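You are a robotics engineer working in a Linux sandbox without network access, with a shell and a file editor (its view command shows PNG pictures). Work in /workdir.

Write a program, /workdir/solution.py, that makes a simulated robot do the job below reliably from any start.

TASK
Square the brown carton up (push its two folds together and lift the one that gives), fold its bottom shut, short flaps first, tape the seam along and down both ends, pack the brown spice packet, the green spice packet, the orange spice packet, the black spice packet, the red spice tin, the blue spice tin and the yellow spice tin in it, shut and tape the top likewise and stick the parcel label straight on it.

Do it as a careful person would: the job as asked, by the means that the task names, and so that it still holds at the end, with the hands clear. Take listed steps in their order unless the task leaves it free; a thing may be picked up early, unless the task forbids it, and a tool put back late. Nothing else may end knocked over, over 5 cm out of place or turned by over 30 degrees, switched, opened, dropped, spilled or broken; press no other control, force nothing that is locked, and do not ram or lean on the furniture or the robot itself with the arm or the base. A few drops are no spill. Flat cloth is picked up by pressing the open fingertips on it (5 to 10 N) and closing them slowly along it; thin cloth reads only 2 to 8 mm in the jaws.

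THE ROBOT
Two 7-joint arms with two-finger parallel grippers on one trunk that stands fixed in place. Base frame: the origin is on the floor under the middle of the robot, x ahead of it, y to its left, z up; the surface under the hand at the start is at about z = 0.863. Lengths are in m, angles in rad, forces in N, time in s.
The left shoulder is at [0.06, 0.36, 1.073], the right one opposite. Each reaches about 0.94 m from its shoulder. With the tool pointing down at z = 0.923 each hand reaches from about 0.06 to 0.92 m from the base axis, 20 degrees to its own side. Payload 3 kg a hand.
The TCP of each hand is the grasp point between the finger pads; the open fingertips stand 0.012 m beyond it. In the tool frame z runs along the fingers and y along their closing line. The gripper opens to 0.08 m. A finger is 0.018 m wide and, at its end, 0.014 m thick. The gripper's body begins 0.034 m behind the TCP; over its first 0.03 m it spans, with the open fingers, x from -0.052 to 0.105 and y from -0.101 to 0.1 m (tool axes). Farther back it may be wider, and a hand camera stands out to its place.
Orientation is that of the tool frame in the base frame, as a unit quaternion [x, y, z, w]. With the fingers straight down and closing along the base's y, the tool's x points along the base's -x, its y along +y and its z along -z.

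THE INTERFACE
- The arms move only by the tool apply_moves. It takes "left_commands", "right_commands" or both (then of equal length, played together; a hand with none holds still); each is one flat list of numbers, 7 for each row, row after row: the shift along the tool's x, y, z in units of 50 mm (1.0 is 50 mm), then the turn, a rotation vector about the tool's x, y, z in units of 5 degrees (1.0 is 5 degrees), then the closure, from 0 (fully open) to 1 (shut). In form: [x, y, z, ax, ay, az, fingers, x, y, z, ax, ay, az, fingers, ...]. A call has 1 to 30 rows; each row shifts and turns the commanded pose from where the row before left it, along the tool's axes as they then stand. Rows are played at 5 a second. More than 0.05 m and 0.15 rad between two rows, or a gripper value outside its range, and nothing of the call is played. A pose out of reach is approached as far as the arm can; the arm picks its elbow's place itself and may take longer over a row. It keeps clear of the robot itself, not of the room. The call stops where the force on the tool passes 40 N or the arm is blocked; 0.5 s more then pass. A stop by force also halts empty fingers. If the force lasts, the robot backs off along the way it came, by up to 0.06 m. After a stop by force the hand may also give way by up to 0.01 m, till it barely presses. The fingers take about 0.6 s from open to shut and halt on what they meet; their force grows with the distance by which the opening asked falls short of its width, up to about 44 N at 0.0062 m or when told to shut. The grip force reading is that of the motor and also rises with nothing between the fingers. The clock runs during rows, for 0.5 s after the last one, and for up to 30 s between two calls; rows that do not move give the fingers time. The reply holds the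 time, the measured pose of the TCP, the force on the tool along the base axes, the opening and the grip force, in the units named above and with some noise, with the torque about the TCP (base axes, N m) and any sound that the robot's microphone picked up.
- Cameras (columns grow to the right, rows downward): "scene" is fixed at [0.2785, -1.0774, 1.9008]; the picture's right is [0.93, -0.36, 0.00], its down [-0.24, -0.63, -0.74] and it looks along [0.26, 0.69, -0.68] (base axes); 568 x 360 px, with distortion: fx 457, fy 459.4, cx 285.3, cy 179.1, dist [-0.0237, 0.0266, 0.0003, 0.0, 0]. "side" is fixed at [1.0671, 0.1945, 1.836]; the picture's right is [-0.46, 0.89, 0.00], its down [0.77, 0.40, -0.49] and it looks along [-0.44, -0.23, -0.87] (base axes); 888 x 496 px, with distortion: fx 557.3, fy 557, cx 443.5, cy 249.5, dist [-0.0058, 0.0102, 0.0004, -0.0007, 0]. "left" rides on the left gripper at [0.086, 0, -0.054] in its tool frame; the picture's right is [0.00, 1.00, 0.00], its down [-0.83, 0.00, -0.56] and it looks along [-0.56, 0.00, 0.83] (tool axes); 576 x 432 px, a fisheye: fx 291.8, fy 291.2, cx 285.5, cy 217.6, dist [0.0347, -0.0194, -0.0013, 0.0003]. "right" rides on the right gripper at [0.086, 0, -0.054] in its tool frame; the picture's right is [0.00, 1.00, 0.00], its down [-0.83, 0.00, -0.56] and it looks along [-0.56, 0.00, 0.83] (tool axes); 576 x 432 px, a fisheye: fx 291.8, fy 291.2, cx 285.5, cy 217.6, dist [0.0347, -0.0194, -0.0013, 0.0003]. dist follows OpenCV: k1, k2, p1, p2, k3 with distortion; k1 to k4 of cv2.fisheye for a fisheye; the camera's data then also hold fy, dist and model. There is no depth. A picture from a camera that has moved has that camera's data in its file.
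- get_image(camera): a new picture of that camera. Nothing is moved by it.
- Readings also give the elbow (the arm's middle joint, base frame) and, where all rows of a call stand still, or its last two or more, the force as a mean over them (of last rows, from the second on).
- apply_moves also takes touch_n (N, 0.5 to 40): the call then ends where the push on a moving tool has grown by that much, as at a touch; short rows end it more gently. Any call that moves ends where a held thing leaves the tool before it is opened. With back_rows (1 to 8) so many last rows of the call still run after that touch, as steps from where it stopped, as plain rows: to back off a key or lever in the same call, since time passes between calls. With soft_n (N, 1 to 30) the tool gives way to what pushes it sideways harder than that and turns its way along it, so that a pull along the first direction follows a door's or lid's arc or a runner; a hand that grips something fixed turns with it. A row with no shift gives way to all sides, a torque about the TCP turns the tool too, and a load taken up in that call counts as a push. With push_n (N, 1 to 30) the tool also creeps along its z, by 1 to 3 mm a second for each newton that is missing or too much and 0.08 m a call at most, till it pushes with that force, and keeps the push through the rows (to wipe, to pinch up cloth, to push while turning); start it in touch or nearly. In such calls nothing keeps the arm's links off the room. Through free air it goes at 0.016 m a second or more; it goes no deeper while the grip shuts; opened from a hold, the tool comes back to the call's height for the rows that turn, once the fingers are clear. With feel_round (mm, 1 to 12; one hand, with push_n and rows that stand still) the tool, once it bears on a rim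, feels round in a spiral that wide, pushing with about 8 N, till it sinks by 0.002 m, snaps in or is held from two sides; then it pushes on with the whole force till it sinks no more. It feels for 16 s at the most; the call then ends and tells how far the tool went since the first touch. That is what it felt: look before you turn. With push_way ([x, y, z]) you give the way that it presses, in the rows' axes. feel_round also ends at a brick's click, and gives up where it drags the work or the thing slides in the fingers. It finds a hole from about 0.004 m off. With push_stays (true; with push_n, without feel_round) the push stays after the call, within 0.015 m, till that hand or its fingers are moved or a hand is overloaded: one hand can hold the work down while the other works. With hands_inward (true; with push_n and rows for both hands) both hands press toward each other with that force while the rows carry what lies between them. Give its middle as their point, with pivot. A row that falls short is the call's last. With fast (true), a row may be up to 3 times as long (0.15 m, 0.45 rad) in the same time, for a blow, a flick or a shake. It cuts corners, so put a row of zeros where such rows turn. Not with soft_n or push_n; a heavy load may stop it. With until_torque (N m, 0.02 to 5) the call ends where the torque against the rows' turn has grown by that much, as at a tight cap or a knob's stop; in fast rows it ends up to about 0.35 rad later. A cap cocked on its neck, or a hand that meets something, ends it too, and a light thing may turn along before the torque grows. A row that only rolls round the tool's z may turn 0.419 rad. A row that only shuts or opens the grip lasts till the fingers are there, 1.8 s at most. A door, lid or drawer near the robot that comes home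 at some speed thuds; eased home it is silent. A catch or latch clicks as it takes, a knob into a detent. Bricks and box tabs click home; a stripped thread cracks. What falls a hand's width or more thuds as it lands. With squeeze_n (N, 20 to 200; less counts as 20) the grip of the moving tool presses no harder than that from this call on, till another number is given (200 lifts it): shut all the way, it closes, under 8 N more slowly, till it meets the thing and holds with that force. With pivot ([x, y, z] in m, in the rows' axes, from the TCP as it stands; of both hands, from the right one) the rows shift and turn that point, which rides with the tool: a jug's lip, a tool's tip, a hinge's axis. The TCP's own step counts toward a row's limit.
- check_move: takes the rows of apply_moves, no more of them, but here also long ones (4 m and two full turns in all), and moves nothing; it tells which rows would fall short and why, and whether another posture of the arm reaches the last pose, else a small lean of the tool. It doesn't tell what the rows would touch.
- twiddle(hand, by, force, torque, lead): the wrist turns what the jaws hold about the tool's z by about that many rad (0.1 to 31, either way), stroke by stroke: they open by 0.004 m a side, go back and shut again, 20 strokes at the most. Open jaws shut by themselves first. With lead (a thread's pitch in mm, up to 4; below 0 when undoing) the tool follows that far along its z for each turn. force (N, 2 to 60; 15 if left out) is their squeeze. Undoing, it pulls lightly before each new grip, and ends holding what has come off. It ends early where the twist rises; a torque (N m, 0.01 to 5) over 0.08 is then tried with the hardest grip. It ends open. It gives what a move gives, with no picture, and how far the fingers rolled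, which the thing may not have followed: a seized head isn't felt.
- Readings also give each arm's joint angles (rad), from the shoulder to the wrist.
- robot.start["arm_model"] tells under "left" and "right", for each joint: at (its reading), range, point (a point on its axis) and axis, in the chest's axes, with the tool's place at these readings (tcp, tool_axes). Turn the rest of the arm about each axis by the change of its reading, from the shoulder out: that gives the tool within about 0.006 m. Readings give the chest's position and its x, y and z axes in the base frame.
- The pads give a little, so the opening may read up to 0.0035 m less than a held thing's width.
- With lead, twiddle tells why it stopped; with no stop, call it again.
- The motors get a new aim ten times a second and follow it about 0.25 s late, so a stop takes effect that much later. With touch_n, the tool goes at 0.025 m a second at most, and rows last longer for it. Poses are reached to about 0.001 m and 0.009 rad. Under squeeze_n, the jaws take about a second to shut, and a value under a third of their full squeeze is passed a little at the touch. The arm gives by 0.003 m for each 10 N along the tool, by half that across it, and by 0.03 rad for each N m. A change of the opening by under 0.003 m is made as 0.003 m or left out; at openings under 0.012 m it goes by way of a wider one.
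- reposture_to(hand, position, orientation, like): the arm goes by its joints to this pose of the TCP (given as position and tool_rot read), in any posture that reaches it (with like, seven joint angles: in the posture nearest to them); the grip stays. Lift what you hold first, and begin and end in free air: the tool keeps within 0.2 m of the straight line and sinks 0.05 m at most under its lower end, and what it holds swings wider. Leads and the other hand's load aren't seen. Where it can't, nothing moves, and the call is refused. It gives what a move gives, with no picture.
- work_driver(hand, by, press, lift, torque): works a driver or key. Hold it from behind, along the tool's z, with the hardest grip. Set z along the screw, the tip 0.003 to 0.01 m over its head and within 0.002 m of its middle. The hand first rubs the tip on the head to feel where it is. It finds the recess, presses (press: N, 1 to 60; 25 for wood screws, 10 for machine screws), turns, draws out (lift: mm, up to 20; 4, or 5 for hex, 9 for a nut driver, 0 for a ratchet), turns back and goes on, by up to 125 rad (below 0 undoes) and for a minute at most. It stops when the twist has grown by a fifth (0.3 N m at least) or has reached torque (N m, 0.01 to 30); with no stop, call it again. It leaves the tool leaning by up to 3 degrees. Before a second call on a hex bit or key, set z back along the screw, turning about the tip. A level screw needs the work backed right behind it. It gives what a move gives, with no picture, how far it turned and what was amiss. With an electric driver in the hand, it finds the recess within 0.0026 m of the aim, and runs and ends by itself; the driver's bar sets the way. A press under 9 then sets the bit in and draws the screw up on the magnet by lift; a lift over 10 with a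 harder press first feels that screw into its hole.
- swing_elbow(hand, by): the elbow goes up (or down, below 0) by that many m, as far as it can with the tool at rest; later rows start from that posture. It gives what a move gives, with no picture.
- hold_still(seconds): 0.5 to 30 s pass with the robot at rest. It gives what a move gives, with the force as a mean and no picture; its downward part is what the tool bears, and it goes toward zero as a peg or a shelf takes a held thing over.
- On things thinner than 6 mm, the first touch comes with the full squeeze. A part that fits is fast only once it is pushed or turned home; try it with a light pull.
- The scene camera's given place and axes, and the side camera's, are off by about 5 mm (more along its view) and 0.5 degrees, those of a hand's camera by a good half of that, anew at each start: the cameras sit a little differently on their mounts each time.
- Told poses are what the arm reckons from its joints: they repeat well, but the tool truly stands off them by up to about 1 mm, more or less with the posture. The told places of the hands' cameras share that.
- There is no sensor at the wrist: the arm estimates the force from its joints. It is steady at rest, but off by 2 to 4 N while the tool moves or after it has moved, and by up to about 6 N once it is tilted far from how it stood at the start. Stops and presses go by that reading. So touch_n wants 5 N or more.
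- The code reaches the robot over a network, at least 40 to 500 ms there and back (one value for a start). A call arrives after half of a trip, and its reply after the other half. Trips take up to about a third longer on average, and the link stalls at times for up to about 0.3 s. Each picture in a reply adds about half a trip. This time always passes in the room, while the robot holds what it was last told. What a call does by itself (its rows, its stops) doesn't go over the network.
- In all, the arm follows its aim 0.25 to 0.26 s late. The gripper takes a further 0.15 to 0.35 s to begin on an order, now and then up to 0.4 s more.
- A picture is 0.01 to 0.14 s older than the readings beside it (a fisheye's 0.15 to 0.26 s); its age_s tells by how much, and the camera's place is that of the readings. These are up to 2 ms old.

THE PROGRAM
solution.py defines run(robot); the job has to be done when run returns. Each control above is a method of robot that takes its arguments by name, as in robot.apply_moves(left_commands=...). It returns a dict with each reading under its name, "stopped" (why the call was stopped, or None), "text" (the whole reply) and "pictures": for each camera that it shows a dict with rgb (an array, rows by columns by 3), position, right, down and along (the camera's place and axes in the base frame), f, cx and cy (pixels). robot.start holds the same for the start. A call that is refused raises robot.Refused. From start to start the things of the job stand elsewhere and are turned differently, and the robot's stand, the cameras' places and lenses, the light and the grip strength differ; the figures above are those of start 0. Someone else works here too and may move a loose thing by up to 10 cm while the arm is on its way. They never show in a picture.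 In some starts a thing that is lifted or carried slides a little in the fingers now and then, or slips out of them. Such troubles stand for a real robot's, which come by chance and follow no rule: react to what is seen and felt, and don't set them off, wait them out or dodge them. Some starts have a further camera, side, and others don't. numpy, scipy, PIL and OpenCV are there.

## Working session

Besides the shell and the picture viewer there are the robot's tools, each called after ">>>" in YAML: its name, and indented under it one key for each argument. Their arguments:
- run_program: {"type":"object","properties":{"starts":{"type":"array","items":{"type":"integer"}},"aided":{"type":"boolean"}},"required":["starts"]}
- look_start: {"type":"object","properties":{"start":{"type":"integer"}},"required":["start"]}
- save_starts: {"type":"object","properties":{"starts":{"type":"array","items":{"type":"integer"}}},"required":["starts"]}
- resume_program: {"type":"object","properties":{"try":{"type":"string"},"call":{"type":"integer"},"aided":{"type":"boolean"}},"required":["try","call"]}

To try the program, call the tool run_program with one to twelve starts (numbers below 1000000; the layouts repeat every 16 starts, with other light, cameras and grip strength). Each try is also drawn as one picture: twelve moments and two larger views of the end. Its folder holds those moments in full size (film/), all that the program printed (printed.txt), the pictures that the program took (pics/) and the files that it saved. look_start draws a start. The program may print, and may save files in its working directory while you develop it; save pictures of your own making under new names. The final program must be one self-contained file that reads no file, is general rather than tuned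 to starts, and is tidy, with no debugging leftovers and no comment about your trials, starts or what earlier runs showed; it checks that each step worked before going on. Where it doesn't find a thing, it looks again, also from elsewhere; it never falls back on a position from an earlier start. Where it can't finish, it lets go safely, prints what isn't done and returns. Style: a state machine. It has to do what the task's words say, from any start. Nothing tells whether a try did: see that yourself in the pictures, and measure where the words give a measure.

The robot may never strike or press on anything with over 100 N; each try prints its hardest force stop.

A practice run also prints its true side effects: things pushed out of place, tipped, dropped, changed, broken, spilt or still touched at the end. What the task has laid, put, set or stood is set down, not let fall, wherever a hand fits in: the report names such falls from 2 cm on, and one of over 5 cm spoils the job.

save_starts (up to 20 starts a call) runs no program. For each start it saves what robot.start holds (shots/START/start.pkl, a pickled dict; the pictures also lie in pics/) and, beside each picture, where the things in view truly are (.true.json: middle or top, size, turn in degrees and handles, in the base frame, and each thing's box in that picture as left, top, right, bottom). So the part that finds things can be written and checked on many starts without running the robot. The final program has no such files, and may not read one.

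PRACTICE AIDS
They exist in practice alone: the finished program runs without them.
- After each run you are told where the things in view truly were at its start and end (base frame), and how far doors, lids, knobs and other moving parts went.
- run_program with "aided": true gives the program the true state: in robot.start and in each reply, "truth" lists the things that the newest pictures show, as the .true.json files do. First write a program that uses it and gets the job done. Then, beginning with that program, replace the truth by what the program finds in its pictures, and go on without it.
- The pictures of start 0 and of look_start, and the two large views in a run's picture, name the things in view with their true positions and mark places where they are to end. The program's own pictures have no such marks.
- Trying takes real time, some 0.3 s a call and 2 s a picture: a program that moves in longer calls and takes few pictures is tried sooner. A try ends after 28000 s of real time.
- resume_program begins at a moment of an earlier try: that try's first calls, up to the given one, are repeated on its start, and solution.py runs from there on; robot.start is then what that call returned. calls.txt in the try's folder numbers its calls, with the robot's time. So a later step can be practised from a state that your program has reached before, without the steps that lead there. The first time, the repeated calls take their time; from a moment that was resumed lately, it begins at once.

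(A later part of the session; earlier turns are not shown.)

```bash
cd /workdir && sed -n 420,893p dev/d_job.py
```

```text
            centre[2] = TABLE + 0.1355 * sind(90 * t) + 0.089 * cosd(90 * t) + gap
            return {h: (centre + Q @ (flap(k, 90)[0] - middle), Q @ R) for h, k in SIDE.items()}

        arms.travel(**{h: [(flap(k, angle, 0.02, 0.24)[0] - k * 0.05 * e, tool(-Z, -bottom), 0.08), flap(k, angle, 0.04, 0.1), flap(k, angle, 0.035, 0.02)] for h, k in SIDE.items()})
        arms.trim(*HANDS)
        self.both(lambda k: [flap(k, angle), (None, None, 0.02), (*flap(k, 90), 0.008)], speed=0.05)
        arms.shut(*HANDS)
        if min(arms.opening(h) for h in HANDS) < 0.0015:
            raise Trouble("a flap is not in the fingers")
        arms.loaded, self.put_back = HANDS, arms.lower
        arms.sweep(carrying, [(0, 0), (0, 0.045), (0.7, 0.045), (1, 0.025)], speed=0.08, spin=0.4)
        arms.sweep(carrying, [(1, 0.025), (1, 0.002)], speed=0.03)
        arms.loaded = ()
        self.both(lambda k: [(None, None, 0.06)] * 3)
        arms.move(**{h: [(arms.aim[h][0] + [0, 0, 0.045],), (arms.aim[h][0] + [-0.04, 0.03 * k, 0.08], tool(-Z, X))] for h, k in SIDE.items()})
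        self.box = Box(STAND_AT, CREASE["bottom"])
        self.find_box(0)
        return "place"

    def place(self):
        """Brings the open carton to where the next work is done."""
        packing = self.side == "top" and len(self.packed) < len(ITEMS)
        if self.attempt or self.packed:
            self.find_box(0)
        self.carry(PACK_AT if packing else SHUT_AT)
        return "pack" if packing else "fold"

    def carry(self, goal):
        """Carries the open carton there by its short flaps."""
        arms, box = self.arms, self.box
        p, R = box.pinch(1, 0.035)
        arms.travel(left=[(p + 0.04 * box.d, R, 0.07), (p,)], right=[(*box.pinch(-1, 0.035), 0.07), ()])
        arms.trim(*HANDS)
        if self.both(lambda k: [box.pinch(k, -0.015)], touch_n=8):
            raise Trouble("a finger came down on a flap")
        arms.shut(*HANDS)
        ways = [Box(pose, box.height) for pose in np.linspace(box.pose, goal, 8)]
        self.both(lambda k: [way.pinch(k, -0.007) for way in ways] + [ways[-1].pinch(k, -0.0155)], speed=0.08, spin=0.5)
        self.both(lambda k: [(None, None, 0.06)] * 3 + [(*ways[-1].pinch(k, 0.035), 0.08)])
        self.box = ways[-1]
        self.find_box(0)
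        if not self.box.stands_at(goal, 1):
            raise Trouble("the carton did not stay where it was put")

    # ------------------------------------------------------------ shutting and taping

    def fold(self):
        """Folds the short flaps in, then holds them down with one hand while the first long flap goes over them."""
        arms = self.arms
        if self.attempt:
            self.find_box(0, 20, 35, 50)
        box = self.box

        def short(inside, up):
            return {h: box.short_flap(k, inside, up) for h, k in SIDE.items()}

        def between(up):
            return box.at(0, 0.045, up + 0.012), tool(-Z, box.s)

        def pushing(hand, angle):
            """The fingertips begin on the flap's edge, so that they press the carton down rather than over."""
            r, lap = np.interp(angle, [0, 35, 60, 90], [0.082, 0.082, 0.07, 0.052]), np.interp(angle, [35, 60], [0.009, 0])
            off = 0.002 + 0.018 * max(0, sind(angle - 60))
            return box.long_flap(SIDE[hand], r * sind(angle) - off * cosd(angle) + lap * cosd(30), r * cosd(angle) + off * sind(angle) + lap * sind(30))

        def swing(hand):
            arms.move(**{hand: [pushing(hand, 1)]}, speed=0.03)
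            arms.sweep(lambda angle: {hand: pushing(hand, angle)}, [1, 35, 60, 93], speed=0.04)

        arms.travel(**{h: [step] for h, step in short(-0.02, 0.1).items()})
        arms.trim(*HANDS)
        arms.sweep(short, [(-0.02, 0.1), (-0.02, 0.05), (0.024, 0.05), (0.024, -0.014)], speed=0.06)
        arms.wait(4)
        arms.sweep(short, [(0.024, -0.014), (0.024, 0.04), (0.01, 0.11)], speed=0.08)
        arms.move(**{h: [(arms.aim[h][0] + 0.07 * k * box.s,)] for h, k in SIDE.items()})
        arms.move(left=[between(0.11), between(0.05)], right=[box.long_flap(-1, -0.03, 0.12), box.long_flap(-1, 0.006, 0.1)])
        arms.move(left=[between(-0.012)], speed=0.05)
        swing("right")
        arms.move(left=[between(0.1), box.long_flap(1, 0.006, 0.115), box.long_flap(1, 0.006, 0.1)])
        swing("left")
        arms.wait(2)
        self.both(lambda k: [box.long_flap(k, inside, up) for inside, up in ((0.04, 0.035), (-0.02, 0.07), (-0.05, 0.12))], speed=0.08)
        if self.find_box(0, 20, 35, 50) < 30:
            raise Trouble("the flaps did not stay folded")
        return "tape"

    def tape(self):
        if self.attempt:
            self.find_box(50, 90)
        self.bring_gun(self.room.gun_stand(self.gun_home), self.room.can_take_gun)
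        if not self.box.stands_at(SHUT_AT):
            self.push_back()
        if not (self.attempt and self.taped()):
            self.hold_flaps()
            self.take_gun()
            self.lay_tape()
            self.return_gun()
            if not self.taped():
                raise Trouble("the tape has gaps")
        return "flip" if self.side == "bottom" else "label"

    def push_back(self):
        """Slides the shut carton back to its working place by two opposite corners."""
        self.find_box(50, 90)
        arms, start = self.arms, self.box
        end = 1 if start.pose[2] < SHUT_AT[2] else -1

        def holding(t, gap, up):
            box = Box(start.pose + t * (SHUT_AT - start.pose), start.height)
            return {h: box.corner(k, k * end, gap, up) for h, k in SIDE.items()}

        arms.travel(**{h: [step] for h, step in holding(0, 0.01, 0.1).items()})
        arms.trim(*HANDS)
        if arms.sweep(holding, [(0, 0.01, 0.1), (0, 0.01, 0.005), (0, 0.01, -0.018)], touch_n=15):
            raise Trouble("a finger came down on the carton")
        arms.sweep(holding, [(0, 0.01, -0.018), (0, 0.001, -0.018), (1, 0.001, -0.018), (1, 0.01, -0.018), (1, 0.01, 0.1)], speed=0.05, spin=0.3)
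        self.box = Box(SHUT_AT, start.height)
        self.find_box(50, 90)
        if not self.box.stands_at(SHUT_AT):
            raise Trouble("the carton is not at its working place")

    def taped(self):
        return self.find_box(50, 90, first=self.box.ends()) == 90 and min(self.box.tape_seen(*self.views[:2])) > 0.06

    def gun_grasp(self, back=0.0):
        pose = self.room.at["gun"]
        return placed(GUN_GRIP - back * X, pose), turn(Z, pose[2]) @ GUN_TOOL

    def bring_gun(self, goal, fits=lambda pose: True):
        """Sees to it that the tape gun lies near that pose, the right way up."""
        room = self.room
        for _ in range(10):
            self.find_again("right", ["gun"])
            pose, form = room.at["gun"], room.form["gun"]
            wanted = goal if form == "gun" else room.righting_place()
            there = math.dist(pose[:2], wanted[:2]) < 0.025 and abs(wrap(pose[2] - wanted[2])) < 12
            if form in HUB_SIDE and (steps := room.gun_tipping(pose)):
                self.tip_gun(steps)
            elif form == "gun upside down" and there:
                self.turn_gun_over()
            elif form == "gun" and there and fits(pose):
                return
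            elif steps := room.gun_slide(wanted):
                self.slide_gun(steps)
            else:
                self.find(self.views, ["leaflet"])
                self.drag("right", "gun", room.gun_dragging())
        raise Trouble("can't get the tape gun to its place")

    def grip_gun(self, p, R, opening, newtons):
        arms = self.arms
        arms.travel(right=[(*above("right", p, R, 0.3), opening), (p + 0.1 * Z,), (p + 0.04 * Z,)])
        arms.trim("right")
        if arms.move(right=[(p,)], touch_n=8):
            raise Trouble("the hand met something on its way to the tape gun")
        arms.shut("right", newtons=newtons)
        arms.check_grip("right", 0.015)

    def slide_gun(self, steps):
        """Shifts the gun by the top of its handle, with the hand's body high enough to pass over the label's feeder."""
        self.grip_gun(*steps[0], 0.05, 200)
        self.arms.move(right=steps, speed=0.04, spin=0.3)
        self.arms.move(right=[(None, None, 0.05)] * 3 + [(steps[-1][0] + 0.2 * Z,)])

    def tip_gun(self, steps):
        """Leans the gun past its balance, and draws the open fingers out from under it."""
        arms, (p, R) = self.arms, steps[-1]
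        self.grip_gun(*steps[0], 0.08, 20)
        arms.move(right=steps[:-1], speed=0.04, spin=0.3)
        arms.move(right=[(None, None, 0.08)] * 3 + [(p,)], speed=0.03)
        arms.move(right=[(reachable("right", p + 0.2 * Z, R),)])

    def turn_gun_over(self):
        """Lets the gun hang from the end of its handle, and lays it down to the other side."""
        arms, pose = self.arms, self.room.at["gun"]
        p, (x, y, _) = placed((-0.047, 0, 0.022), pose), gun_in_the_open(0)

        def hanging(ahead, height, pitch):
            return {"right": (np.array([x - 0.047 + ahead, y, TABLE + height]), down(0, pitch))}

        self.grip_gun(p, down(pose[2] + 180), 0.05, 20)
        arms.move(right=[(p + 0.31 * Z,)], speed=0.08)
        arms.travel(right=[hanging(0.3, 0.33, 0)["right"]], speed=0.12, spin=0.5)
        arms.sweep(hanging, [(0.3, 0.33, 0), (0.28, 0.32, 40), (0.21, 0.28, 40), (0.13, 0.23, 30), (0.05, 0.14, 15), (0.01, 0.06, 0), (0, 0.031, 0)], speed=0.06, spin=0.4)
        arms.move(right=[(None, None, 0.05)] * 3 + [hanging(0, 0.25, 0)["right"]])

    def hold_flaps(self):
        arms, box = self.arms, self.box
        arms.travel(left=[box.astride(0.1, 0.075)])
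        arms.move(left=[box.astride(*key) for key in ((0.05, 0.075), (0.035, 0.055), (0.02, 0.04), (-0.002, 0.04))], speed=0.05)
        arms.press("left", -Z, 14)

    def take_gun(self):
        """Grips the handle with one finger up against the roll, which braces the gun in the jaws."""
        arms, (p, R) = self.arms, self.gun_grasp(0.015)
        arms.travel(right=[(p + 0.3 * Z, R, 0.05), (p + 0.15 * Z,)])
        self.room.at["gun"] = self.confirm("right", "gun", 0.02)
        p, R = self.gun_grasp(0.015)
        arms.move(right=[(p + 0.06 * Z, R)])
        arms.trim("right")
        self.confirm("right", "gun", 0.008)
        if arms.move(right=[(p,)], touch_n=8):
            raise Trouble("the hand met something on its way to the tape gun")
        p, R = self.gun_grasp(-0.005)
        arms.move(right=[(None, None, 0.028)] * 3 + [(p,), (), ()], speed=0.02)
        arms.shut("right")
        if not 0.018 < arms.opening("right") < 0.025:
            raise Trouble("the tape gun is not in the fingers")
        arms.loaded, self.put_back = ("right",), self.return_gun
        self.lifted.add("gun")
        arms.move(right=[(p + 0.03 * Z,), (p + 0.1 * Z,)], speed=0.1)

    def lay_tape(self):
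        """Up one end, along the seam and down the other end, while the left hand holds the flaps."""
        arms, box = self.arms, self.box

        def roll(keys, **options):
            arms.sweep(lambda along, up, lean: {"right": box.roller(along, up, lean)}, keys, **options)

        arms.travel(right=[(GATE,), box.roller(-0.155, 0.11 - box.height, 10, -0.18), box.roller(-0.155, -0.05, -5), box.roller(-0.15, -0.06, -5)])
        arms.trim("right")
        arms.heard, firm = "", np.interp(arms.last["right_grip_force"], [22, 34], [0, 0.006])
        for n, wall in enumerate(-0.12 - firm + np.array([0, 0.004, 0.008])):
            dabs = [(along, up, -5) for up in np.linspace(-0.058, -0.006, 6) for along in (-0.128, wall, wall)]
            roll([(-0.15, 0.005, -5)] * (n > 0) + [(-0.15, -0.06, -5), *dabs, (-0.127, 0.008, -5)], speed=0.05)
            if "rip" in arms.heard:
                break
        up = 0.018
        roll([(-0.127, 0.008, -5), (-0.127, up, 0)] + [(-0.113, up, 22)] * 4)
        free, push = arms.force("right")[2], 0
        while push < 6.5:
            up -= min(8 - push, 6) * 0.00022
            if up < 0.003:
                raise Trouble("the roller does not bear on the carton")
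            roll([(-0.113, up, 22)] * 3)
            push = arms.force("right")[2] - free
        roll([(-0.113, up, 22), (-0.045, up, 22)], speed=0.05)
        arms.move(left=[box.astride(0.03, 0.04), *(box.long_flap(1, 0.04, *key) for key in ((0.045, 0.07), (0.03, 0.03), (0.014, 0.03)))], speed=0.1)
        arms.raise_elbow("left")
        arms.press("left", -Z, 18)
        roll([(-0.045, up, 22), (-0.045, up - 0.002, 40), (-0.045, up - 0.006, 56)])
        roll([(-0.045, up - 0.006, 56), (0.112, up - 0.006, 56)], speed=0.05)
        roll([(0.112, up - 0.006, 56), (0.122, up - 0.002, 56), (0.13, 0.014, 56), (0.142, 0.01, 56), (0.143, -0.008, 56)], speed=0.04)
        wall = 0.127 + firm / 4
        roll([(0.143, -0.008, 56), (wall, -0.006, 56), (wall, -0.006, 56), (wall, -0.06, 56)], speed=0.04)
        roll([(wall, -0.06, 56), (0.15, -0.06, 56), (0.16, 0.06, 56)], speed=0.1)
        arms.move(left=[box.long_flap(1, 0.04, 0.04, 0.03), box.long_flap(1, -0.08, 0.12, 0.03)])
        arms.travel(right=[box.roller(0.15, 0.08, 70), box.gun_aside(0.08, 0.22 + box.height / 3), box.gun_aside(0.06, 0.165)])

    def return_gun(self):
        arms, (p, R) = self.arms, self.gun_grasp()
        arms.check_grip("right", 0.015)
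        start = arms.aim["right"][0]
        if start[1] > -0.2:
            arms.move(right=[(start + 0.08 * Z,)], speed=0.08)
            arms.unwind("right")
            arms.travel(right=[self.box.gun_aside(0.05, 0.35)])
        arms.travel(right=[(GATE, R), (p + 0.1 * Z,), (p + 0.06 * Z,)])
        arms.trim("right")
        arms.move(right=[(p + 0.001 * Z,)], touch_n=12)
        arms.loaded = ()
        arms.move(right=[(None, None, 0.04)] * 3 + [self.gun_grasp(0.012), (p + 0.1 * Z,), (p + 0.3 * Z,)])

    def flip(self):
        """Turns the carton over between the fingertips, which hold it only while they stand nearly square on its walls."""
        if self.attempt:
            self.find_box(90 if self.side == "bottom" else 0)
        if self.side == "top":
            return "place"
        arms, start = self.arms, self.box

        def holding(gap, height, roll, tilt):
            box = Box(start.pose - 0.015 * start.s * roll / 180, start.height)
            return {h: box.flank(k, gap, height, roll, tilt) for h, k in SIDE.items()}

        arms.travel(**{h: [step] for h, step in holding(0.07, 0.27, 0, 90).items()})
        arms.sweep(holding, [(0.07, 0.27, 0, 90), (0.05, 0.18, 0, 35), (0.015, 0.137, 0, 14)])
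        arms.trim(*HANDS)
        arms.sweep(holding, [(0.015, 0.137, 0, 14), (0.005, 0.127, 0, 14), (-0.004, 0.127, 0, 14)], speed=0.03)
        if (arms.force("left") - arms.force("right")) @ start.s < 8:
            raise Trouble("the hands do not bear on the carton")
        arms.loaded, self.put_back = HANDS, arms.lower
        arms.sweep(holding, [(-0.004, 0.127, 0, 14), (-0.004, 0.19, 0, 0)], speed=0.06, spin=0.4)
        arms.sweep(holding, [(-0.004, 0.19, 0, 0), (-0.004, 0.19, 180, 0)], spin=0.5)
        self.side = "top"
        arms.sweep(holding, [(-0.004, 0.19, 180, 0), (-0.004, 0.1, 180, -14), (-0.004, 0.078, 180, -14)], speed=0.06, spin=0.4)
        arms.sweep(holding, [(-0.004, 0.078, 180, -14), (-0.004, 0.063, 180, -14)], speed=0.02)
        arms.loaded = ()
        arms.sweep(holding, [(-0.004, 0.063, 180, -14), (0.008, 0.066, 180, -14), (0.03, 0.11, 180, -22), (0.07, 0.2, 180, -30), (0.09, 0.28, 160, -70)], speed=0.1)
        self.find_box(0)
        return "place"

    # ------------------------------------------------------------ packing

    def pack(self):
        """Brings the next item into the middle of a lane: packets into the left one, tins into the right one.

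        It travels low and comes in over the left wall, so that it stays on the table if it slips."""
        if len(self.packed) == len(ITEMS):
            return "place"
        arms, room, name = self.arms, self.room, ITEMS[len(self.packed)]
        lane = -1 if name in TINS else 1
        stray = self.fallen_in(name, lane) if self.attempt and name in self.lifted else None
        if self.attempt:
            self.find_box(0)
        if stray is not None:
            along = np.clip((stray - self.box.pose)[:2] @ self.box.d[:2], -0.016, 0.016)
            return self.stow(name, lane, along, *self.regrip(lane, along))
        if self.attempt or not self.packed:
            self.find_again("left", ITEMS[len(self.packed):])
        in_place = self.box.stands_at(PACK_AT, 2.5)
        if not room.grasp(name, room.at[name], True, open=self.box.pose if in_place else PACK_AT):
            self.park(name)
            return "pack"
        if not in_place:
            return "place"
        self.pick(name, True)
        self.track_box()
        box, (p, R) = self.box, arms.aim["left"]
        gate = box.at(0, 0.22, p[2] - TABLE - box.height), box.inside(lane, 0, 0)[1]
        low_way = [(p, R), (p + max((gate[0] - p) @ box.s, 0) * box.s, R), gate]
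        arms.travel(left=[*(low_way if room.is_free(name, low_way) else [above("left", p, R, 0.25)]), above("left", *gate, 0.25)])
        for lane in (lane, -lane):
            along = -0.016 if lane > 0 and not self.slots[lane] else 0
            arms.travel(left=[self.box.inside(lane, along, 0.25)])
            height = self.reach_in(lane, along)
            arms.check_grip("left", 0.03)
            if height < 0.085:
                return self.stow(name, lane, along, height, height < 0.056)
            arms.move(left=[self.box.inside(lane, along, 0.25)])
        raise Trouble(f"there is no room in the carton for the {name} item")

    def track_box(self):
        """Measures the open carton anew with the right hand's camera, which watches it during the packing."""
        pose, score = refine([self.view("right")], standing(CREASE["top"], 0), self.box.pose, 0.025)
        if score < 1.5 * SEEN:
            raise Trouble("the carton is not where it was")
        self.box, self.room.at["open"] = Box(pose, CREASE["top"]), pose

    def fallen_in(self, name, lane):
        """The pose of an item that has gone from the table and shows in the carton."""
        box, [(colour, corners)] = self.box, SHAPES[name]
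        if not self.find(self.look(LOOKOUTS[0]) + self.look(LOOKOUTS[1]), [name], 1.5 * SEEN):
            return None
        views = [view for along in (0.07, -0.07) for view in self.look({"left": (box.at(along, 0.045, 0.23), box.pose[2] + 90, 0)})]
        for view in views:
            view.learn("not card", placed(lattice(-0.06, 0.06, -0.08, 0.08, 0.008, 0.008, 0.01), box.pose)[None])
        along, across = (AREA - box.at(0, 0, 0)) @ box.d, (AREA - box.at(0, 0, 0)) @ box.s
        inside = (abs(along) < 0.1) & (abs(across) < 0.07)
        empty = [end * along < inner - 0.025 for end, inner in SLOTS[lane] if (end, inner) not in self.slots[lane]]
        empty = np.all([inside, abs(along) < 0.04, lane * across > -0.01, *empty], axis=0)
        searches = [("not card", 0.006, empty), (colour, 0.006, inside), (colour, 0.045, inside)]
        pose, score = max((search(views, [(look, corners + layer * Z)], YAWS[name], where) for look, layer, where in searches), key=lambda fit: fit[1])
        return pose if score > 1.3 * SEEN else None

    def reach_in(self, lane, along):
        """Lowers the left hand into the carton, and returns the height that it gets down to."""
        self.arms.raise_elbow("left")
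        self.arms.trim("left")
        self.arms.move(left=[self.box.inside(lane, along, 0.17)])
        self.arms.move(left=[self.box.inside(lane, along, 0.041)], touch_n=8)
        return self.arms.aim["left"][0][2] - TABLE

    def regrip(self, lane, along):
        """Lifts a loose item a little off the carton's floor. Returns the hand's height, and whether it has the item."""
        arms = self.arms
        arms.travel(left=[(*self.box.inside(lane, along, 0.25), 0.08)])
        if (height := self.reach_in(lane, along)) < 0.045:
            arms.shut("left", newtons=20)
        arms.move(left=[self.box.inside(lane, along, height + 0.007)], speed=0.03)
        return height + 0.007, 0.03 < arms.opening("left") < 0.055

    def stow(self, name, lane, along, height, on_floor, retries=2):
        """Sets the item down. One that is to go to an end must lie on the short flap there, or it catches on its edge."""
        arms, box = self.arms, self.box
        end, inner = self.slots[lane][0] if on_floor and self.slots[lane] else (0, 0)
        p, R = box.inside(lane, {1: 0.028, 0: along, -1: -0.022}[end], height)
        arms.move(left=[(p, R)], speed=0.04, spin=0.3)
        arms.loaded = ()
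        self.packed.add(name)
        self.room.at.pop(name, None)
        arms.move(left=[(None, None, min(arms.opening("left") + 0.011, 0.08))] * 4 + [(p - 0.03 * R[:, 2],)], speed=0.05)
        pushed = end and self.push(lane, end, inner)
        arms.move(left=[(*box.inside(lane, 0, height + 0.04), 0.04), box.inside(lane, 0, 0.25)], speed=0.1)
        if end:
            self.track_box()
            if pushed and end * (self.box.at(0, 0, 0) - box.at(0, 0, 0)) @ box.d < 0.016:
                self.slots[lane].pop(0)
            elif retries:
                return self.stow(name, lane, 0.01 * end, *self.regrip(lane, 0.01 * end), retries - 1)
        return "pack"

    def push(self, lane, end, inner):
        """Pushes an item to an end with the back of a finger, bit by bit in case the finger rides up on it."""
        arms, box, behind = self.arms, self.box, {1: -0.016, -1: 0.028}[end]
        arms.move(left=[(None, None, 0.0)] * 2 + [box.inside(lane, behind, 0.07)], speed=0.06, spin=0.4)
        if arms.move(left=[box.inside(lane, behind, 0.043)], touch_n=8):
            return False
        free = arms.force("left")[2]
        for reach in np.arange(inner - 0.014, end * behind + 0.008, -0.008)[::-1]:
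            along = min(reach, 0.016)
            arms.move(left=[(*box.inside(lane, end * along, 0.041), 2 * (reach - along))] * 2, speed=0.04, spin=0.4)
            if arms.force("left")[2] - free > 6:
                return False
        return True

    # ------------------------------------------------------------ the label

    def label(self):
        """Peels the label off by its overhanging end, and lays it lengthwise on the top, far end first."""
        arms, room = self.arms, self.room
        if self.attempt:
            self.find_box(90)
            self.find_again("right", ["feeder"])
        p, R = camera_pose(placed((-0.18, 0, 0.33), room.at["feeder"]), room.at["feeder"][2], 32)
        arms.travel(left=[camera_pose(*BESIDE["left"])], right=[(reachable("right", p, R), R, 0.08)])
        box, feeder = self.box, self.confirm("right", "feeder", 0.02)
        way = turn(Z, feeder[2]) @ X

        def peeling(ahead, up, pitch, opening):
            return *pinching(placed((ahead - 0.044, 0, 0.075 + up), feeder), way, pitch), opening

        arms.travel(right=[peeling(-0.02, 0.2, 55, 0.04), peeling(-0.02, 0.04, 55, 0.04)])
        arms.trim("right")
        arms.move(right=[peeling(-0.02, 0, 52, 0.04), peeling(0, 0, 49, 0.04), (), ()], speed=0.04, spin=0.3)
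        arms.move(right=[peeling(0, 0, 49, 0.02)] * 3 + [peeling(0.002, 0.01, 49, 0.02), peeling(0.006, 0.02, 49, 0.02)], speed=0.03)
        arms.shut("right")
        with contextlib.suppress(Slipped):  # The label is too thin for the jaws to tell.
            arms.move(right=[peeling(0.006, 0.12, 49, 0)], speed=0.04)
        arms.move(right=[peeling(0, 0.2, 49, 0)], speed=0.04)
        view = self.view("right")
        if np.nanmean(view.sample(view.likeness("dark"), placed(lattice(0, 0.05, -0.03, 0.03, 0.075, 0.075, 0.01), feeder)[None])) < 0.5:
            raise Trouble("the label has stayed on its feeder")
        far, way = box.at(-0.052, -0.04, 0.002), -box.d

        def laying(back, up, pitch):
            return {"right": pinching(far - back * way + up * Z, way, pitch)}

        arms.travel(right=[laying(0.059, 0.15, 45)["right"]], speed=0.15)
        arms.trim("right")
        arms.sweep(laying, [(0.059, 0.15, 45), (0.059, 0.083, 45), (0.078, 0.06, 45), (0.087, 0.042, 45), (0.0915, 0.028, 48), (0.092, 0.024, 50)], speed=0.03)
        arms.move(right=[(None, None, 0.014)] * 4)
        arms.sweep(laying, [(0.092, 0.024, 50), (0.12, 0.03, 50), (0.13, 0.08, 60)], speed=0.03)
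        self.find_label()
        return "smooth"

    def find_label(self):
        self.find_box(90)
        pose, score = refine(self.views, SHAPES["label"], np.array([*self.box.at(0.005, -0.04, 0)[:2], self.box.pose[2]]), 0.02)
        if score < 2 * SEEN:
            raise Trouble("the label is not on the carton")
        return pose

    def smooth(self):
        """Presses the label down from end to end, and sees that it lies straight."""
        arms, box = self.arms, self.box
        arms.travel(right=[(box.at(-0.04, -0.04, 0.1), tool(-Z, box.d), 0.03)])
        for along in (-0.04, -0.01, 0.02, 0.05):
            arms.move(right=[(arms.aim["right"][0] + 0.012 * Z,), (box.at(along, -0.04, 0.028),)])
            if not arms.move(right=[(box.at(along, -0.04, 0.002),)], speed=0.012, touch_n=9):
                raise Trouble("the hand did not meet the carton")
        arms.move(right=[(arms.aim["right"][0] + 0.15 * Z,)])
        if abs(self.find_label()[2] - self.box.pose[2]) > 8:
            print("Not done: the label is not straight.")
        return "tidy"

    def tidy(self):
        """Slides the tape gun back to its own place, if it had to be shifted."""
        self.bring_gun(self.gun_home)
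        return "done"


def run(robot):
    Job(robot).run()
```

```bash
cd /workdir && cat dev/c_room.py; cat dev/z_dev.py; cat dev/ed.py
```

```text
# ---------------------------------------------------------------- room to move

# The bulk of a thing: upright boxes with rounded corners, as (x0, x1, y0, y1, top, radius) in its own axes.
BULK = {
    **{name: [(-0.035, 0.035, -0.022, 0.022, 0.038, 0)] for name in ITEMS[:4]},
    **{name: [(-0.024, 0.024, -0.024, 0.024, 0.039, 0.024)] for name in TINS},
    "gun": [(-0.067, 0.09, -0.012, 0.012, 0.044, 0), (0.0785, 0.1845, -0.026, 0.08, 0.055, 0.053), (0.16, 0.25, -0.046, 0.004, 0.056, 0.012)],
    "feeder": [(-0.028, 0.08, -0.059, 0.059, 0.076, 0), (-0.057, 0.057, -0.038, 0.038, 0.076, 0)],
    "leaflet": [(h / 2 - 0.02, 0.19, -0.21, 0.21, h, 0) for h in np.linspace(0.038, 0.266, 7)],
    "flat": [(-0.206, 0.206, -0.1355, 0.1355, 0.01, 0)],
    "open": [(-0.127, 0.127, -0.092, 0.092, 0.192, 0)],
}


def distance(points, bulk, pose):
    """From each point to a thing of that bulk and pose; below zero inside it. Poses may be given as arrays."""
    c, s = np.cos(np.radians(pose[2])), np.sin(np.radians(pose[2]))
    dx, dy = points[..., 0] - pose[0], points[..., 1] - pose[1]
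    x, y, least = c * dx + s * dy, c * dy - s * dx, np.inf
    for x0, x1, y0, y1, top, radius in bulk:
        u, v = abs(x - (x0 + x1) / 2) - (x1 - x0) / 2 + radius, abs(y - (y0 + y1) / 2) - (y1 - y0) / 2 + radius
        beside = np.hypot(np.maximum(u, 0), np.maximum(v, 0)) + np.minimum(np.maximum(u, v), 0) - radius
        least = np.minimum(least, np.maximum(beside, points[..., 2] - TABLE - top))
    return least


def lattice(x0, x1, y0, y1, z0, z1, step=0.018):
    sides = [np.linspace(a, b, math.ceil((b - a) / step) + 1) for a, b in ((x0, x1), (y0, y1), (z0, z1))]
    return np.array(list(itertools.product(*sides)))


@functools.cache
def outline(name):
    points = np.vstack([lattice(*part[:4], 0, 0, 0.006) for part in BULK[name]])
    return points[abs(distance(points, BULK[name], (0, 0, 0))) < 0.003]


def rim(name, pose):
    """Points round the foot of a thing."""
    return placed(outline(name), pose)


PALM = np.vstack([lattice(-0.013, 0.013, -0.1, 0.1, -0.034, -0.034), lattice(-0.021, 0.021, -0.1, 0.1, -0.105, -0.06),
                  lattice(-0.052, -0.052, -0.016, 0.016, -0.085, -0.041), lattice(0.075, 0.105, -0.015, 0.015, -0.085, -0.047),
                  *(drum(0, 0, 0.047, z, z - 0.025) for z in (-0.105, -0.155))])


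def hand_points(hand, p, R, opening):
    """Points on a hand and on the wrist's housing, which stands out toward the shoulder."""
    fingers = [(x, k * (opening / 2 + y), z) for x in (-0.009, 0.009) for k in (-1, 1) for y, z in ((0, 0.012), (0.014, 0.012), (0.019, -0.012), (0.026, -0.03))]
    back = R.T @ (SHOULDER[hand] - p)
    housing = placed(lattice(0.05, 0.13, -0.13, 0.13, -0.16, -0.16, 0.03), (0, 0, heading(back))) - TABLE * Z
    return p + np.vstack([fingers, PALM, housing]) @ R.T


def in_reach(hand, p, R):
    wrist = p - 0.21 * R[:, 2] - SHOULDER[hand]
    along = wrist @ R[:, 2]
    turned = split(hand, p, R)[6] - easy_yaw(hand, p)
    return 0.2 < math.hypot(np.linalg.norm(wrist - along * R[:, 2]) - 0.088, along) < 0.708 and abs(turned) < 153


def reachable(hand, p, R):
    """This position, drawn toward the shoulder as far as it takes to reach it."""
    way = unit((SHOULDER[hand] - p) * [1, 1, 0])
    return next((p + back * way for back in np.arange(0, 0.3, 0.01) if in_reach(hand, p + back * way, R)), p)


# Where the arms do each part of the work with ease, as the carton's pose.
STAND_AT, SHUT_AT, PACK_AT = (0.5, 0.0, 90.0), (0.538, 0.02, 176.0), (0.52, -0.05, 143.0)
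TURNING = [(-0.158, 0.158, -0.158, 0.158, 1, 0.158)]
SQUARING = [(-0.212, 0.212, -0.142, 0.142, 1, 0), (-0.24, 0.24, -0.046, 0.046, 1, 0)]
FIXED = ("gun", "feeder", "leaflet")
LANE_OFFSET = 0.012
GUN_GRIP, GUN_TOOL, ROLLER = np.array([0.067, 0.0, 0.025]), down(0, 13), np.array([0.2355, -0.032, 0.029])
# For each way that the gun may lie: places along its handle, and heights, at which it can be slid.
HANDLE = {"gun": [(x, 0.047) for x in (0.055, 0.035, 0, -0.04)], "gun upside down": [(x, 0.04) for x in (0.035, 0, -0.04)],
          **dict.fromkeys(HUB_SIDE, [(-0.045, 0.021)])}
ROLL_TOP = {"gun": (0.1315, 0.027, 0.055), "gun upside down": (0.1315, -0.027, 0.057), **dict.fromkeys(HUB_SIDE, (0.11, 0, 0.106))}


def gun_in_the_open(yaw):
    """The tape gun's pose in the middle of the free space between the carton and the label's feeder."""
    return np.array([0.49 - 0.09 * cosd(yaw), -0.3 - 0.09 * sind(yaw), yaw])


class Room:
    """Where things stand on the table, and where that leaves space to work."""

    def __init__(self):
        self.at, self.form, self.corner = {}, {}, None

    def items(self):
        return [name for name in ITEMS if name in self.at]

    def on_table(self, points):
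        """How far points lie within the table's near and left edges."""
        return -distance(points, [(0, 2, -2, 0, 1, 0)], self.corner)

    def region(self, name, unknown=ITEMS):
        """The cells of the table in which a thing can be, leaving aside the `unknown` things."""
        x, y, within = AREA[..., 0], AREA[..., 1], self.on_table(AREA)
        if name not in ITEMS:
            return (within > 0.04) & (x > (0.6 if name == "leaflet" else 0)) & (y < (-0.2 if name == "feeder" else 1))
        free = [distance(AREA, BULK[other], self.at[other]) > 0.01 for other in (*FIXED, "open", *ITEMS) if other in self.at and other not in unknown]
        return np.all([within > 0.005, x < 1.02, y > -0.3, *free], axis=0)

    def clearance(self, points, **changes):
        """How near some points come to any thing; `changes` gives other poses for things, or None to leave them out."""
        return min(distance(points, BULK[name], pose).min() for name, pose in {**self.at, **changes}.items() if pose is not None)

    def space_for(self, p, R, opening, hand="left", **changes):
        """A hand's clearance as it comes along its fingers to this pose; below zero where it can't get there."""
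        if not (in_reach(hand, p, R) and in_reach(hand, p - 0.08 * R[:, 2], R)):
            return -1.0
        points = np.vstack([hand_points(hand, p - back * R[:, 2], R, opening) for back in (0, 0.03)])
        return min(self.clearance(points, **changes), 2 * (points[:, 2].min() - TABLE))

    def grasp(self, name, pose, for_packing, **changes):
        """The left hand's best pose and opening for taking an item, or None."""
        tin, best = name in TINS, (-np.inf, None)
        if for_packing:
            ways = itertools.product(range(0, 360, 15 if tin else 180), (0,), (0,), (0 if tin else LANE_OFFSET,))
        else:
            ways = itertools.product(range(0, 360, 15) if tin else (0, 25, 90, 155, 180, 205, 270, 335),
                                     (0, 10, -10, 20, -20, 30, -30, 40, -40), (0, 10, -10), (0,) if tin else (0, 0.02, -0.02))
        for twist, pitch, roll, offset in ways:
            R, askew = down(pose[2] + twist, pitch) @ turn(X, roll), 0 if tin else abs(wrap(twist, 0, 180))
            opening = 0.066 if tin else 0.08 if askew else 0.062
            p = placed((0, 0, 0.031 if for_packing else 0.026), pose) - offset * turn(Z, pose[2] + twist) @ X
            effort = abs(pitch) / 3000 + abs(roll) / 1000 + abs(offset) / 4 + (0.012 if askew else 0)
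            effort += abs(wrap(pose[2] + twist - easy_yaw("left", p))) / 50000
            if 0.016 - effort > best[0] and not (askew and offset):
                space = self.space_for(p, R, opening, **{name: None, **changes})
                if space > 0.004 and min(space, 0.016) - effort > best[0]:
                    best = min(space, 0.016) - effort, (p, R, opening)
        return best[1]

    def is_free(self, name, path):
        """Whether the left hand can carry that item through these poses."""
        keys = [split("left", *pose) for pose in path]
        return all(self.space_for(*join(key), 0.05, **{name: None}) > 0.003 for a, b in zip(keys, keys[1:]) for key in np.linspace(a, b, 7))

    def first_to_shift(self, name):
        """The item itself, unless a neighbour is all that keeps the hand from it."""
        others = [other for other in self.items() if other != name]
        if self.grasp(name, self.at[name], False):
            return name
        grasp = self.grasp(name, self.at[name], False, **dict.fromkeys(others))
        if grasp is None:
            return name
        return min(others, key=lambda other: distance(hand_points("left", *grasp), BULK[other], self.at[other]).min())

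    def pressing(self, hand, name, top):
        """Poses with the shut fingertips on that point of a thing, the best first."""
        tips, poses = block(-0.009, 0.009, -0.014, 0.014, 0.012, 0.012), []
        for yaw, pitch, roll in itertools.product(range(0, 360, 20), (-14, 0, 14), range(-40, 41, 10)):
            R = down(yaw, pitch) @ turn(X, roll)
            corners = tips @ R.T
            p = placed(top, self.at[name]) - corners[corners[:, 2] < corners[:, 2].min() + 0.001].mean(0)
            if (space := self.space_for(p, R, 0, hand, **{name: None})) > 0.004:
                poses.append((min(space, 0.02) - (abs(roll) + abs(pitch)) / 1e4, p, R))
        return [pose[1:] for pose in sorted(poses, key=lambda pose: -pose[0])]

    def dragging(self, name):
        """For an item that can't be grasped: a pose with the shut fingertips on its top, and a shift after which it can be."""
        pose, poses = self.at[name], self.pressing("left", name, (0, 0, 0.039))[:10]
        for length, way in itertools.product((0.09, 0.05), heading([0.55, 0.3] - pose[:2]) + np.array([0, 25, -25, 50, -50, 75, -75])):
            steps = np.linspace(0.3, 1, 4)[:, None] * length * (turn(Z, way) @ X)
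            if all(self.clearance(rim(name, pose + step), **{name: None}) > 0.003 for step in steps) and self.grasp(name, pose + steps[-1], False):
                for p, R in poses:
                    if all(self.space_for(p + step, R, 0, **{name: None}) > 0.002 for step in steps):
                        return p, R, steps[-1]
        return None

    def making_way(self, name):
        """A pose of the open carton that leaves the hand clearly more room at this item, or None."""
        start, rims = self.at["open"], {other: rim(other, pose) for other, pose in self.at.items() if other != "open"}
        best = (distance(rims[name], BULK["open"], start).min() + 0.015, None)
        for shift in itertools.product(np.arange(-0.08, 0.081, 0.01), np.arange(-0.08, 0.081, 0.01), (-15, 0, 15)):
            path = np.linspace(start, np.add(PACK_AT, shift), 6)
            gain = min(distance(rims[name], BULK["open"], path[-1]).min(), 0.085) - 0.1 * np.linalg.norm((path[-1] - start) * [1, 1, 0.002])
            if gain > best[0] and self.on_table(rim("open", path[-1])).min() > 0.02:
                gaps = [distance(points[:, None], BULK["open"], path.T).min(0) for points in rims.values()]
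                if all(gap.min() > min(gap[0], 0.01) - 0.002 for gap in gaps):
                    best = gain, path[-1]
        return best[1]

    @staticmethod
    def leeway(points, path):
        """How far some points keep from the flat carton on this path, and from the work that follows."""
        turning = min(distance(points, TURNING, at).min() for at in (STAND_AT, SHUT_AT, PACK_AT))
        if path is None:
            return turning
        return min(turning, distance(points, SQUARING, path[-1]).min(), distance(points[:, None], BULK["flat"], path.T).min() - 0.008)

    def parking(self, name, grasp, path):
        """A pose out of the way at which an item so grasped can be set down and later taken up, and the hand's pose for it."""
        old, spots = self.at[name], []
        for x, y, yaw in itertools.product(np.arange(0.29, 0.74, 0.02), np.arange(0.11, 0.52, 0.02), (0,) if name in TINS else (0, 45, 90, 135)):
            points = rim(name, (x, y, yaw))
            space = min(self.clearance(points, **{name: None, "flat": None}), self.leeway(points, path) + 0.02, self.on_table(points).min())
            if space > 0.015 and self.leeway(points, path) > 0.008 and math.dist((x, y), old[:2]) > 0.04:
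                spots.append((min(space, 0.045) - 0.02 * math.dist((x, y), old[:2]), (x, y, yaw)))
        for _, (x, y, yaw) in sorted(spots, reverse=True):
            if self.grasp(name, (x, y, yaw), True, open=self.at.get("open", PACK_AT), flat=None):
                for twist in sorted(wrap(yaw - old[2] + np.arange(0, 360, 30 if name in TINS else 180)), key=abs):
                    p, R = turn(Z, twist) @ (grasp[0] - [*old[:2], 0]) + [x, y, 0], turn(Z, twist) @ grasp[1]
                    if self.space_for(p, R, grasp[2], **{name: None}) > 0.008:
                        return np.array([x, y, yaw]), p, R
        return None

    def can_take_gun(self, pose, space=0.003):
        hands = [hand_points("right", placed(GUN_GRIP + ahead * X, pose), turn(Z, pose[2]) @ GUN_TOOL, 0.05) for ahead in (-0.015, -0.005, 0.005)]
        return self.clearance(np.vstack(hands), gun=None, open=None) > space

    def gun_stand(self, home):
        """The pose nearest to the tape gun's own at which the right hand has room to take it."""
        shifts = sorted(itertools.product(np.arange(-0.1, 0.05, 0.01), np.arange(-0.1, 0.1, 0.01), (0,)), key=np.linalg.norm)
        return next((pose for pose in home + shifts if all(self.can_take_gun(pose + 0.006 * k * Y, 0.008) for k in (-1, 0, 1))
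                     and self.clearance(rim("gun", pose), gun=None) > 0.005 and self.leeway(rim("gun", pose), None) > 0), home)

    def gun_rim(self, pose):
        return placed(outline("gun") * [1, -1 if self.form["gun"] == "gun upside down" else 1, 1], pose)

    def gun_slide(self, goal):
        """The right hand's poses for sliding the tape gun there by its handle, if that can be done. Wide turns are made in the open."""
        start = self.at["gun"]
        yaws = np.linspace(start[2], wrap(goal[2], start[2]), 8)
        turning = [gun_in_the_open(yaw) for yaw in yaws] if np.ptp(yaws) > 25 else []
        poses, best = [*turning, (*goal[:2], yaws[-1])], (-np.inf, None)
        poses = [*np.linspace(start, poses[0], 5, endpoint=False), *poses]
        if min(distance(self.gun_rim(pose), BULK["open"], self.at["open"]).min() for pose in poses[1:]) < 0:
            return None
        for (x, height), twist in itertools.product(HANDLE[self.form["gun"]], (0, 180)):
            steps = [(placed((x, 0, height), pose), down(pose[2] + twist)) for pose in poses]
            spaces = [self.clearance(hand_points("right", *step, 0.05), gun=None) for step in steps]
            free = np.cumprod([in_reach("right", *step) and space > -0.002 for step, space in zip(steps, spaces)])
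            if free[5]:
                best = max(best, (min(*spaces, 0.004) + 0.01 * free.mean() + x / 100, steps[:free.sum()]), key=lambda b: b[0])
        return best[1]

    def gun_dragging(self):
        """A pose with the right hand's shut fingertips on the tape gun's roll, and a shift that takes it toward the open."""
        pose, top, best = self.at["gun"], ROLL_TOP[self.form["gun"]], (-np.inf, None)
        way = placed((0.54, -0.32, top[2]), (0, 0, 0)) - placed(top, pose)
        for length, angle in itertools.product((0.04, 0.1, 0.17, 0.24), range(-90, 91, 15)):
            steps = np.linspace(0.2, 1, 5)[:, None] * length * (turn(Z, angle) @ unit(way))
            rims = [self.gun_rim(pose + step) for step in steps]
            rubbing = sum(max(0.01 - self.clearance(points, gun=None), 0) for points in rims)
            gain = -np.linalg.norm(way - steps[-1]) - 3 * rubbing + 3 * min(self.on_table(rims[-1]).min(), 0)
            best = max(best, (gain, steps), key=lambda b: b[0])
        for p, R in self.pressing("right", "gun", top):
            if all(self.space_for(p + step, R, 0, "right", gun=None) > 0.002 for step in best[1]):
                return p, R, best[1][-1]
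        return None

    def righting_place(self):
        """The pose in the open, turned no more than it need be, at which the fallen tape gun can be laid the right way up."""
        yaw = self.at["gun"][2]
        if self.form["gun"] in HUB_SIDE:
            poses = [gun_in_the_open(yaw + twist) for twist in sorted(range(-180, 180, 10), key=abs)]
            return next((pose for pose in poses if all(self.gun_tipping(pose + twist * Z) for twist in (-10, 0, 10))), poses[0])
        return gun_in_the_open(wrap(0, yaw, 180))

    def gun_tipping(self, pose):
        """The right hand's poses for tipping the tape gun by its roll onto its plate, if there is room for that."""
        k = HUB_SIDE[self.form["gun"]]
        edge, top = placed((0.11, -k * 0.027, 0), pose), placed((0.11, 0, 0.095), pose)
        turns = [turn(turn(Z, pose[2]) @ X, k * angle) for angle in range(0, 51, 10)]
        steps = [(edge + Q @ (top - edge), Q @ down(pose[2])) for Q in turns]
        steps.append((steps[-1][0] - 0.08 * steps[-1][1][:, 2], steps[-1][1]))
        fall = placed(lattice(0.05, 0.24, -0.19, 0, 0.02, 0.02) * [1, k, 1], pose)
        points = np.vstack([fall, *(hand_points("right", *step, 0.08) for step in steps)])
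        free = min(self.clearance(points, gun=None), self.on_table(fall).min()) > 0.005
        return steps if free and all(in_reach("right", *step) for step in steps) else None

    def squaring_room(self, pose):
        """The least space between the fixed things and the carton or the right hand while it is squared there."""
        e = turn(Z, pose[2]) @ X
        hands = [hand_points("right", placed((x, 0, 0.015), pose), turn(np.cross(Z, e), -6) @ tool(-Z, e), 0.05) for x in (0.205, 0.226)]
        return min(distance(np.vstack([*hands, rim("flat", pose)]), BULK[name], self.at[name]).min() for name in FIXED)

    def ready(self, pose):
        """Whether the flat carton can be squared where it lies."""
        return 0.575 < pose[0] < 0.64 and -0.12 < pose[1] < 0.1 and -109 < pose[2] < -78 and self.squaring_room(pose) > 0.006

    def slide_path(self):
        """The flat carton's way to a pose at which it can be squared, clear of the fixed things and of most items."""
        start, t = self.at["flat"], np.linspace(0, 1, 15)[:, None]
        if self.ready(start):
            return start[None]
        fixed = np.vstack([rim(name, self.at[name]) for name in FIXED])[::2, None]
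        rims = [rim(name, self.at[name])[::2] for name in self.items()]
        wanted = np.minimum(distance(fixed, BULK["flat"], start).min() - 0.002 + 0.08 * t[:, 0], 0.018)
        best = (np.inf, None)
        for goal in itertools.product((0.59, 0.61, 0.625), np.arange(-0.1, 0.09, 0.02), (-103, -94, -85)):
            if self.squaring_room(goal) > 0.016:
                lost = [self.leeway(r, np.array([goal])) < 0.008 for r in rims]
                for bow in itertools.product((0, -0.03, 0.03, -0.06), (0, 0.03, -0.03, 0.06), (0,)):
                    path = start + (goal - start) * np.hstack([t, t, t * t * (3 - 2 * t)]) + np.sin(np.pi * t) ** 0.7 * bow
                    cost = 3 * np.linalg.norm(np.diff(path * [1, 1, 0.002], axis=0), axis=1).sum() + abs(goal[1])
                    if cost + sum(lost) < best[0] and (distance(fixed, BULK["flat"], path.T).min(0) >= wanted).all():
                        cost += sum(gone or self.leeway(r, path) < 0.008 for r, gone in zip(rims, lost))
                        best = min(best, (cost, path), key=lambda b: b[0])
        return best[1]

# ---------------- dev harness ----------------
import pickle, json, time, os
STD=('t:','stops so far','left_','right_','chest','left joints allow','right joints allow')
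def f3(v,n=3): return '('+','.join('%.*f'%(n,x) for x in v)+')'
LOGF=open('log.txt','w'); JF=open('readings.txt','w')
def log(*a,**k): print(*a,file=LOGF,flush=True)
class Log:
    def __init__(s,robot):
        s._r=robot; s.start=robot.start; s.Refused=robot.Refused; s.n=0; s.truth={}; s.take(robot.start); s.quiet=False; s.abort=True; s.shots=[]; s.tag=''; s.op={}
    def take(s,r):
        s.now=r.get('truth',[]) or []
        for t in s.now: s.truth[t['name']]=t
    def brief(s):
        o=[]
        for t in s.now:
            n=t['name'].replace('brown carton','').strip()
            if 'now' in t: o.append('%s=%.1f'%(''.join(w[0] for w in n.split()),t['now']))
            elif n=='': o.append('C%s y%.0f t%.0f'%(f3(t['centre']),t['yaw'],t['tilt']))
        return ' '.join(sorted(o))
    def __getattr__(s,name):
        fn=getattr(s._r,name)
        def call(**kw):
            s.n+=1
            try: r=fn(**kw)
            except s._r.Refused as e:
                log('#%d %s REFUSED %s'%(s.n,name,e)); raise
            if 'truth' in r: s.take(r)
            extra=[l for l in r['text'].split('\n') if not l.startswith(STD) and l!='taken' and l!=r.get('stopped')]
            if name=='get_image':
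                s.shots.append(dict(tag=s.tag,opening=s.op.get(kw['camera']),hand=kw['camera'],pic={k:v for k,v in r['pictures'][kw['camera']].items() if k!='rgb'},truth=r.get('truth'),n=s.n)); pickle.dump(s.shots,open('shots.pkl','wb'))
                if not s.quiet: log('#%d img %s %s'%(s.n,kw['camera'],s.brief()))
                return r
            hs=[h for h in HANDS if h+'_commands' in kw or kw.get('hand')==h] or list(HANDS)
            o='#%d %s t%.0f'%(s.n,'' if name=='apply_moves' else name,r.get('t',0))
            if 'left_position' in r:
                s.op={h:r[h+'_opening'] for h in HANDS}; s.J={h:r[h+'_joint angles'] for h in HANDS}
                print(json.dumps(dict(n=s.n,tag=s.tag,**{k:np.asarray(v).tolist() for k,v in r.items() if k.startswith(('left_','right_'))})),file=JF,flush=True)
                for h in hs: o+=' %s%s F%s o%.4f'%(h[0].upper(),f3(r[h+'_position'],4),f3(r[h+'_ft_force'],1),r[h+'_opening'])
            if name=='reposture_to': o+=' J'+f3(s.J[kw['hand']],2)
            if not s.quiet or r.get('stopped'): log(o,s.brief(),'STOP:'+str(r['stopped'])[:110] if r.get('stopped') else '',' | '.join(extra)[:400],flush=True)
            if s.abort and r.get('stopped') and 'touch_n' not in kw:
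                s._r.get_image(camera='scene'); raise RuntimeError('stop')
            return r
        return call

def joints(A): log('   J',A.last['left_joint angles'],A.last['right_joint angles'])
def dump(r):
    for t in r.now:
        if 'spice' not in t['name']: log('  ',{k:v for k,v in t.items() if k not in('box','moves','shut_open','size','handles','axis')})
STATES='survey clear slide square stand place fold tape flip pack label smooth tidy'.split()
class Halt(Exception): pass
_refine=refine
def dev(robot,saved=None,until=None,hook=None):
    r=Log(robot); r.abort=False
    if saved: r.n=saved['n']; r.start=r.hold_still(seconds=0.5)
    j=Job(r); dumps=[]; state='survey'
    if saved:
        j.room.at,j.room.corner=saved['at'],saved.get('corner') or (saved['edges'][0]+0.01,saved['edges'][1]-0.03,2); j.room.form={**{k:k for k in SHAPES},**saved.get('form',{})}; j.__dict__.update(saved['job']); state=saved['state']; j.packed=set(j.packed)
        j.box=Box(*saved['box']) if saved['box'] else None
        if not saved.get('off'): j.arms.aim,j.arms.told_opening=saved['aim'],saved['told']
    def wrapstate(name,fn):
        def call():
            r.tag=name; log('== %s (%s, try %d) @%d'%(name,j.side,j.attempt,r.n))
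            dumps.append(pickle.loads(pickle.dumps(dict(n=r.n,state=name,at=j.room.at,form=j.room.form,corner=j.room.corner,box=j.box and (j.box.pose,j.box.height),aim=j.arms.aim,told=j.arms.told_opening,job={k:v for k,v in j.__dict__.items() if k not in('robot','arms','room','box','views') and not callable(v) and k!='put_back'}))))
            pickle.dump(dumps,open('states.pkl','wb'))
            if until and (name==until or name+j.side==until): raise Halt
            try: return fn()
            except (Trouble,robot.Refused) as e: log('!! %s: %s'%(name,e)); r.get_image(camera='scene'); raise
        return call
    for name in STATES:
        if hasattr(j,name): setattr(j,name,wrapstate(name,getattr(j,name)))
    fd=j.find
    def find(views,names,*a):
        m=fd(views,names,*a); log('.. found',*['%s%s'%(j.room.form[n],f3(j.room.at[n])) for n in names if n not in m and (n in j.lifted or len(names)==1)],'missing' if m else '',*m); return m
    j.find=find
    fc=j.find_carton
    def find_carton(shapes,near,*a):
        pose,key=fc(shapes,near,*a); T={t['name']:t for t in r.now}; o=''
        if 'brown carton' in T:
            c=T['brown carton']; C=np.array(c['centre']); w=T.get('brown carton back wall'); e=turn(Z,c['yaw'])@X
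            if 'flat' in j.room.at: C=C+0.0855*e
            elif c["tilt"]>60: C=C+0.0872*np.cross(e,Z)*np.sign(np.cross(e,Z)[:2]@(pose[:2]-C[:2]))
            o='err(%.0f,%.0f,%.1f)'%(*((pose[:2]-C[:2])*1e3),wrap(pose[2]-c['yaw'],0,180))
        log('-- carton %s key %s %s'%(f3(pose),key,o)); return pose,key
    j.find_carton=find_carton
    cf=j.confirm
    def confirm(hand,name,*within):
        old=j.room.at[name].copy()
        def refine(*a):
            p,s=_refine(*a); log('.. %s moved %s score %.2f'%(name,f3((p-old)*[1e3,1e3,1],0),s)); return p,s
        globals()['refine']=refine
        try: return cf(hand,name,*within)
        finally: globals()['refine']=_refine
    j.confirm=confirm
    tb=j.track_box
    def track_box():
        old=j.box
        def refine(*a):
            p,s=_refine(*a); c=[t for t in r.now if t['name']=='brown carton']; e=''
            if c: e=f3((p[:2]-c[0]['centre'][:2]-0.0872*turn(Z,c[0]['yaw'])[:2,:2]@[0,-1])*1e3,0)
            log('.. box shift %.0f score %.2f err %s'%((p-old.pose)[:2]@old.d[:2]*1e3,s,e)); return p,s
        globals()['refine']=refine
        try: return tb()
        finally: globals()['refine']=_refine
    j.track_box=track_box
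    ts=Box.tape_seen
    def tape_seen(b,*v):
        g=ts(b,*v); log('-- tape',' '.join('%d'%(100*x) for x in g)); return g
    Box.tape_seen=tape_seen
    if hook: hook(j,r)
    try: j.run(state)
    except (Halt,SystemExit): pass
    log('== end @%d'%r.n)
    return j,r
def sub(path,old,new):
    s=open(path).read(); assert s.count(old)==1,(s.count(old),old); open(path,'w').write(s.replace(old,new))
def between(path,a,b,new):
    s=open(path).read(); assert s.count(a)==1,(s.count(a),a); i=s.index(a); j=s.index(b,i) if b else len(s); open(path,'w').write(s[:i]+new+s[j:])
J='/workdir/dev/d_job.py'; C='/workdir/dev/c_room.py'; A='/workdir/dev/a_motion.py'; B='/workdir/dev/b_sight.py'; ZD='/workdir/dev/z_dev.py'
```

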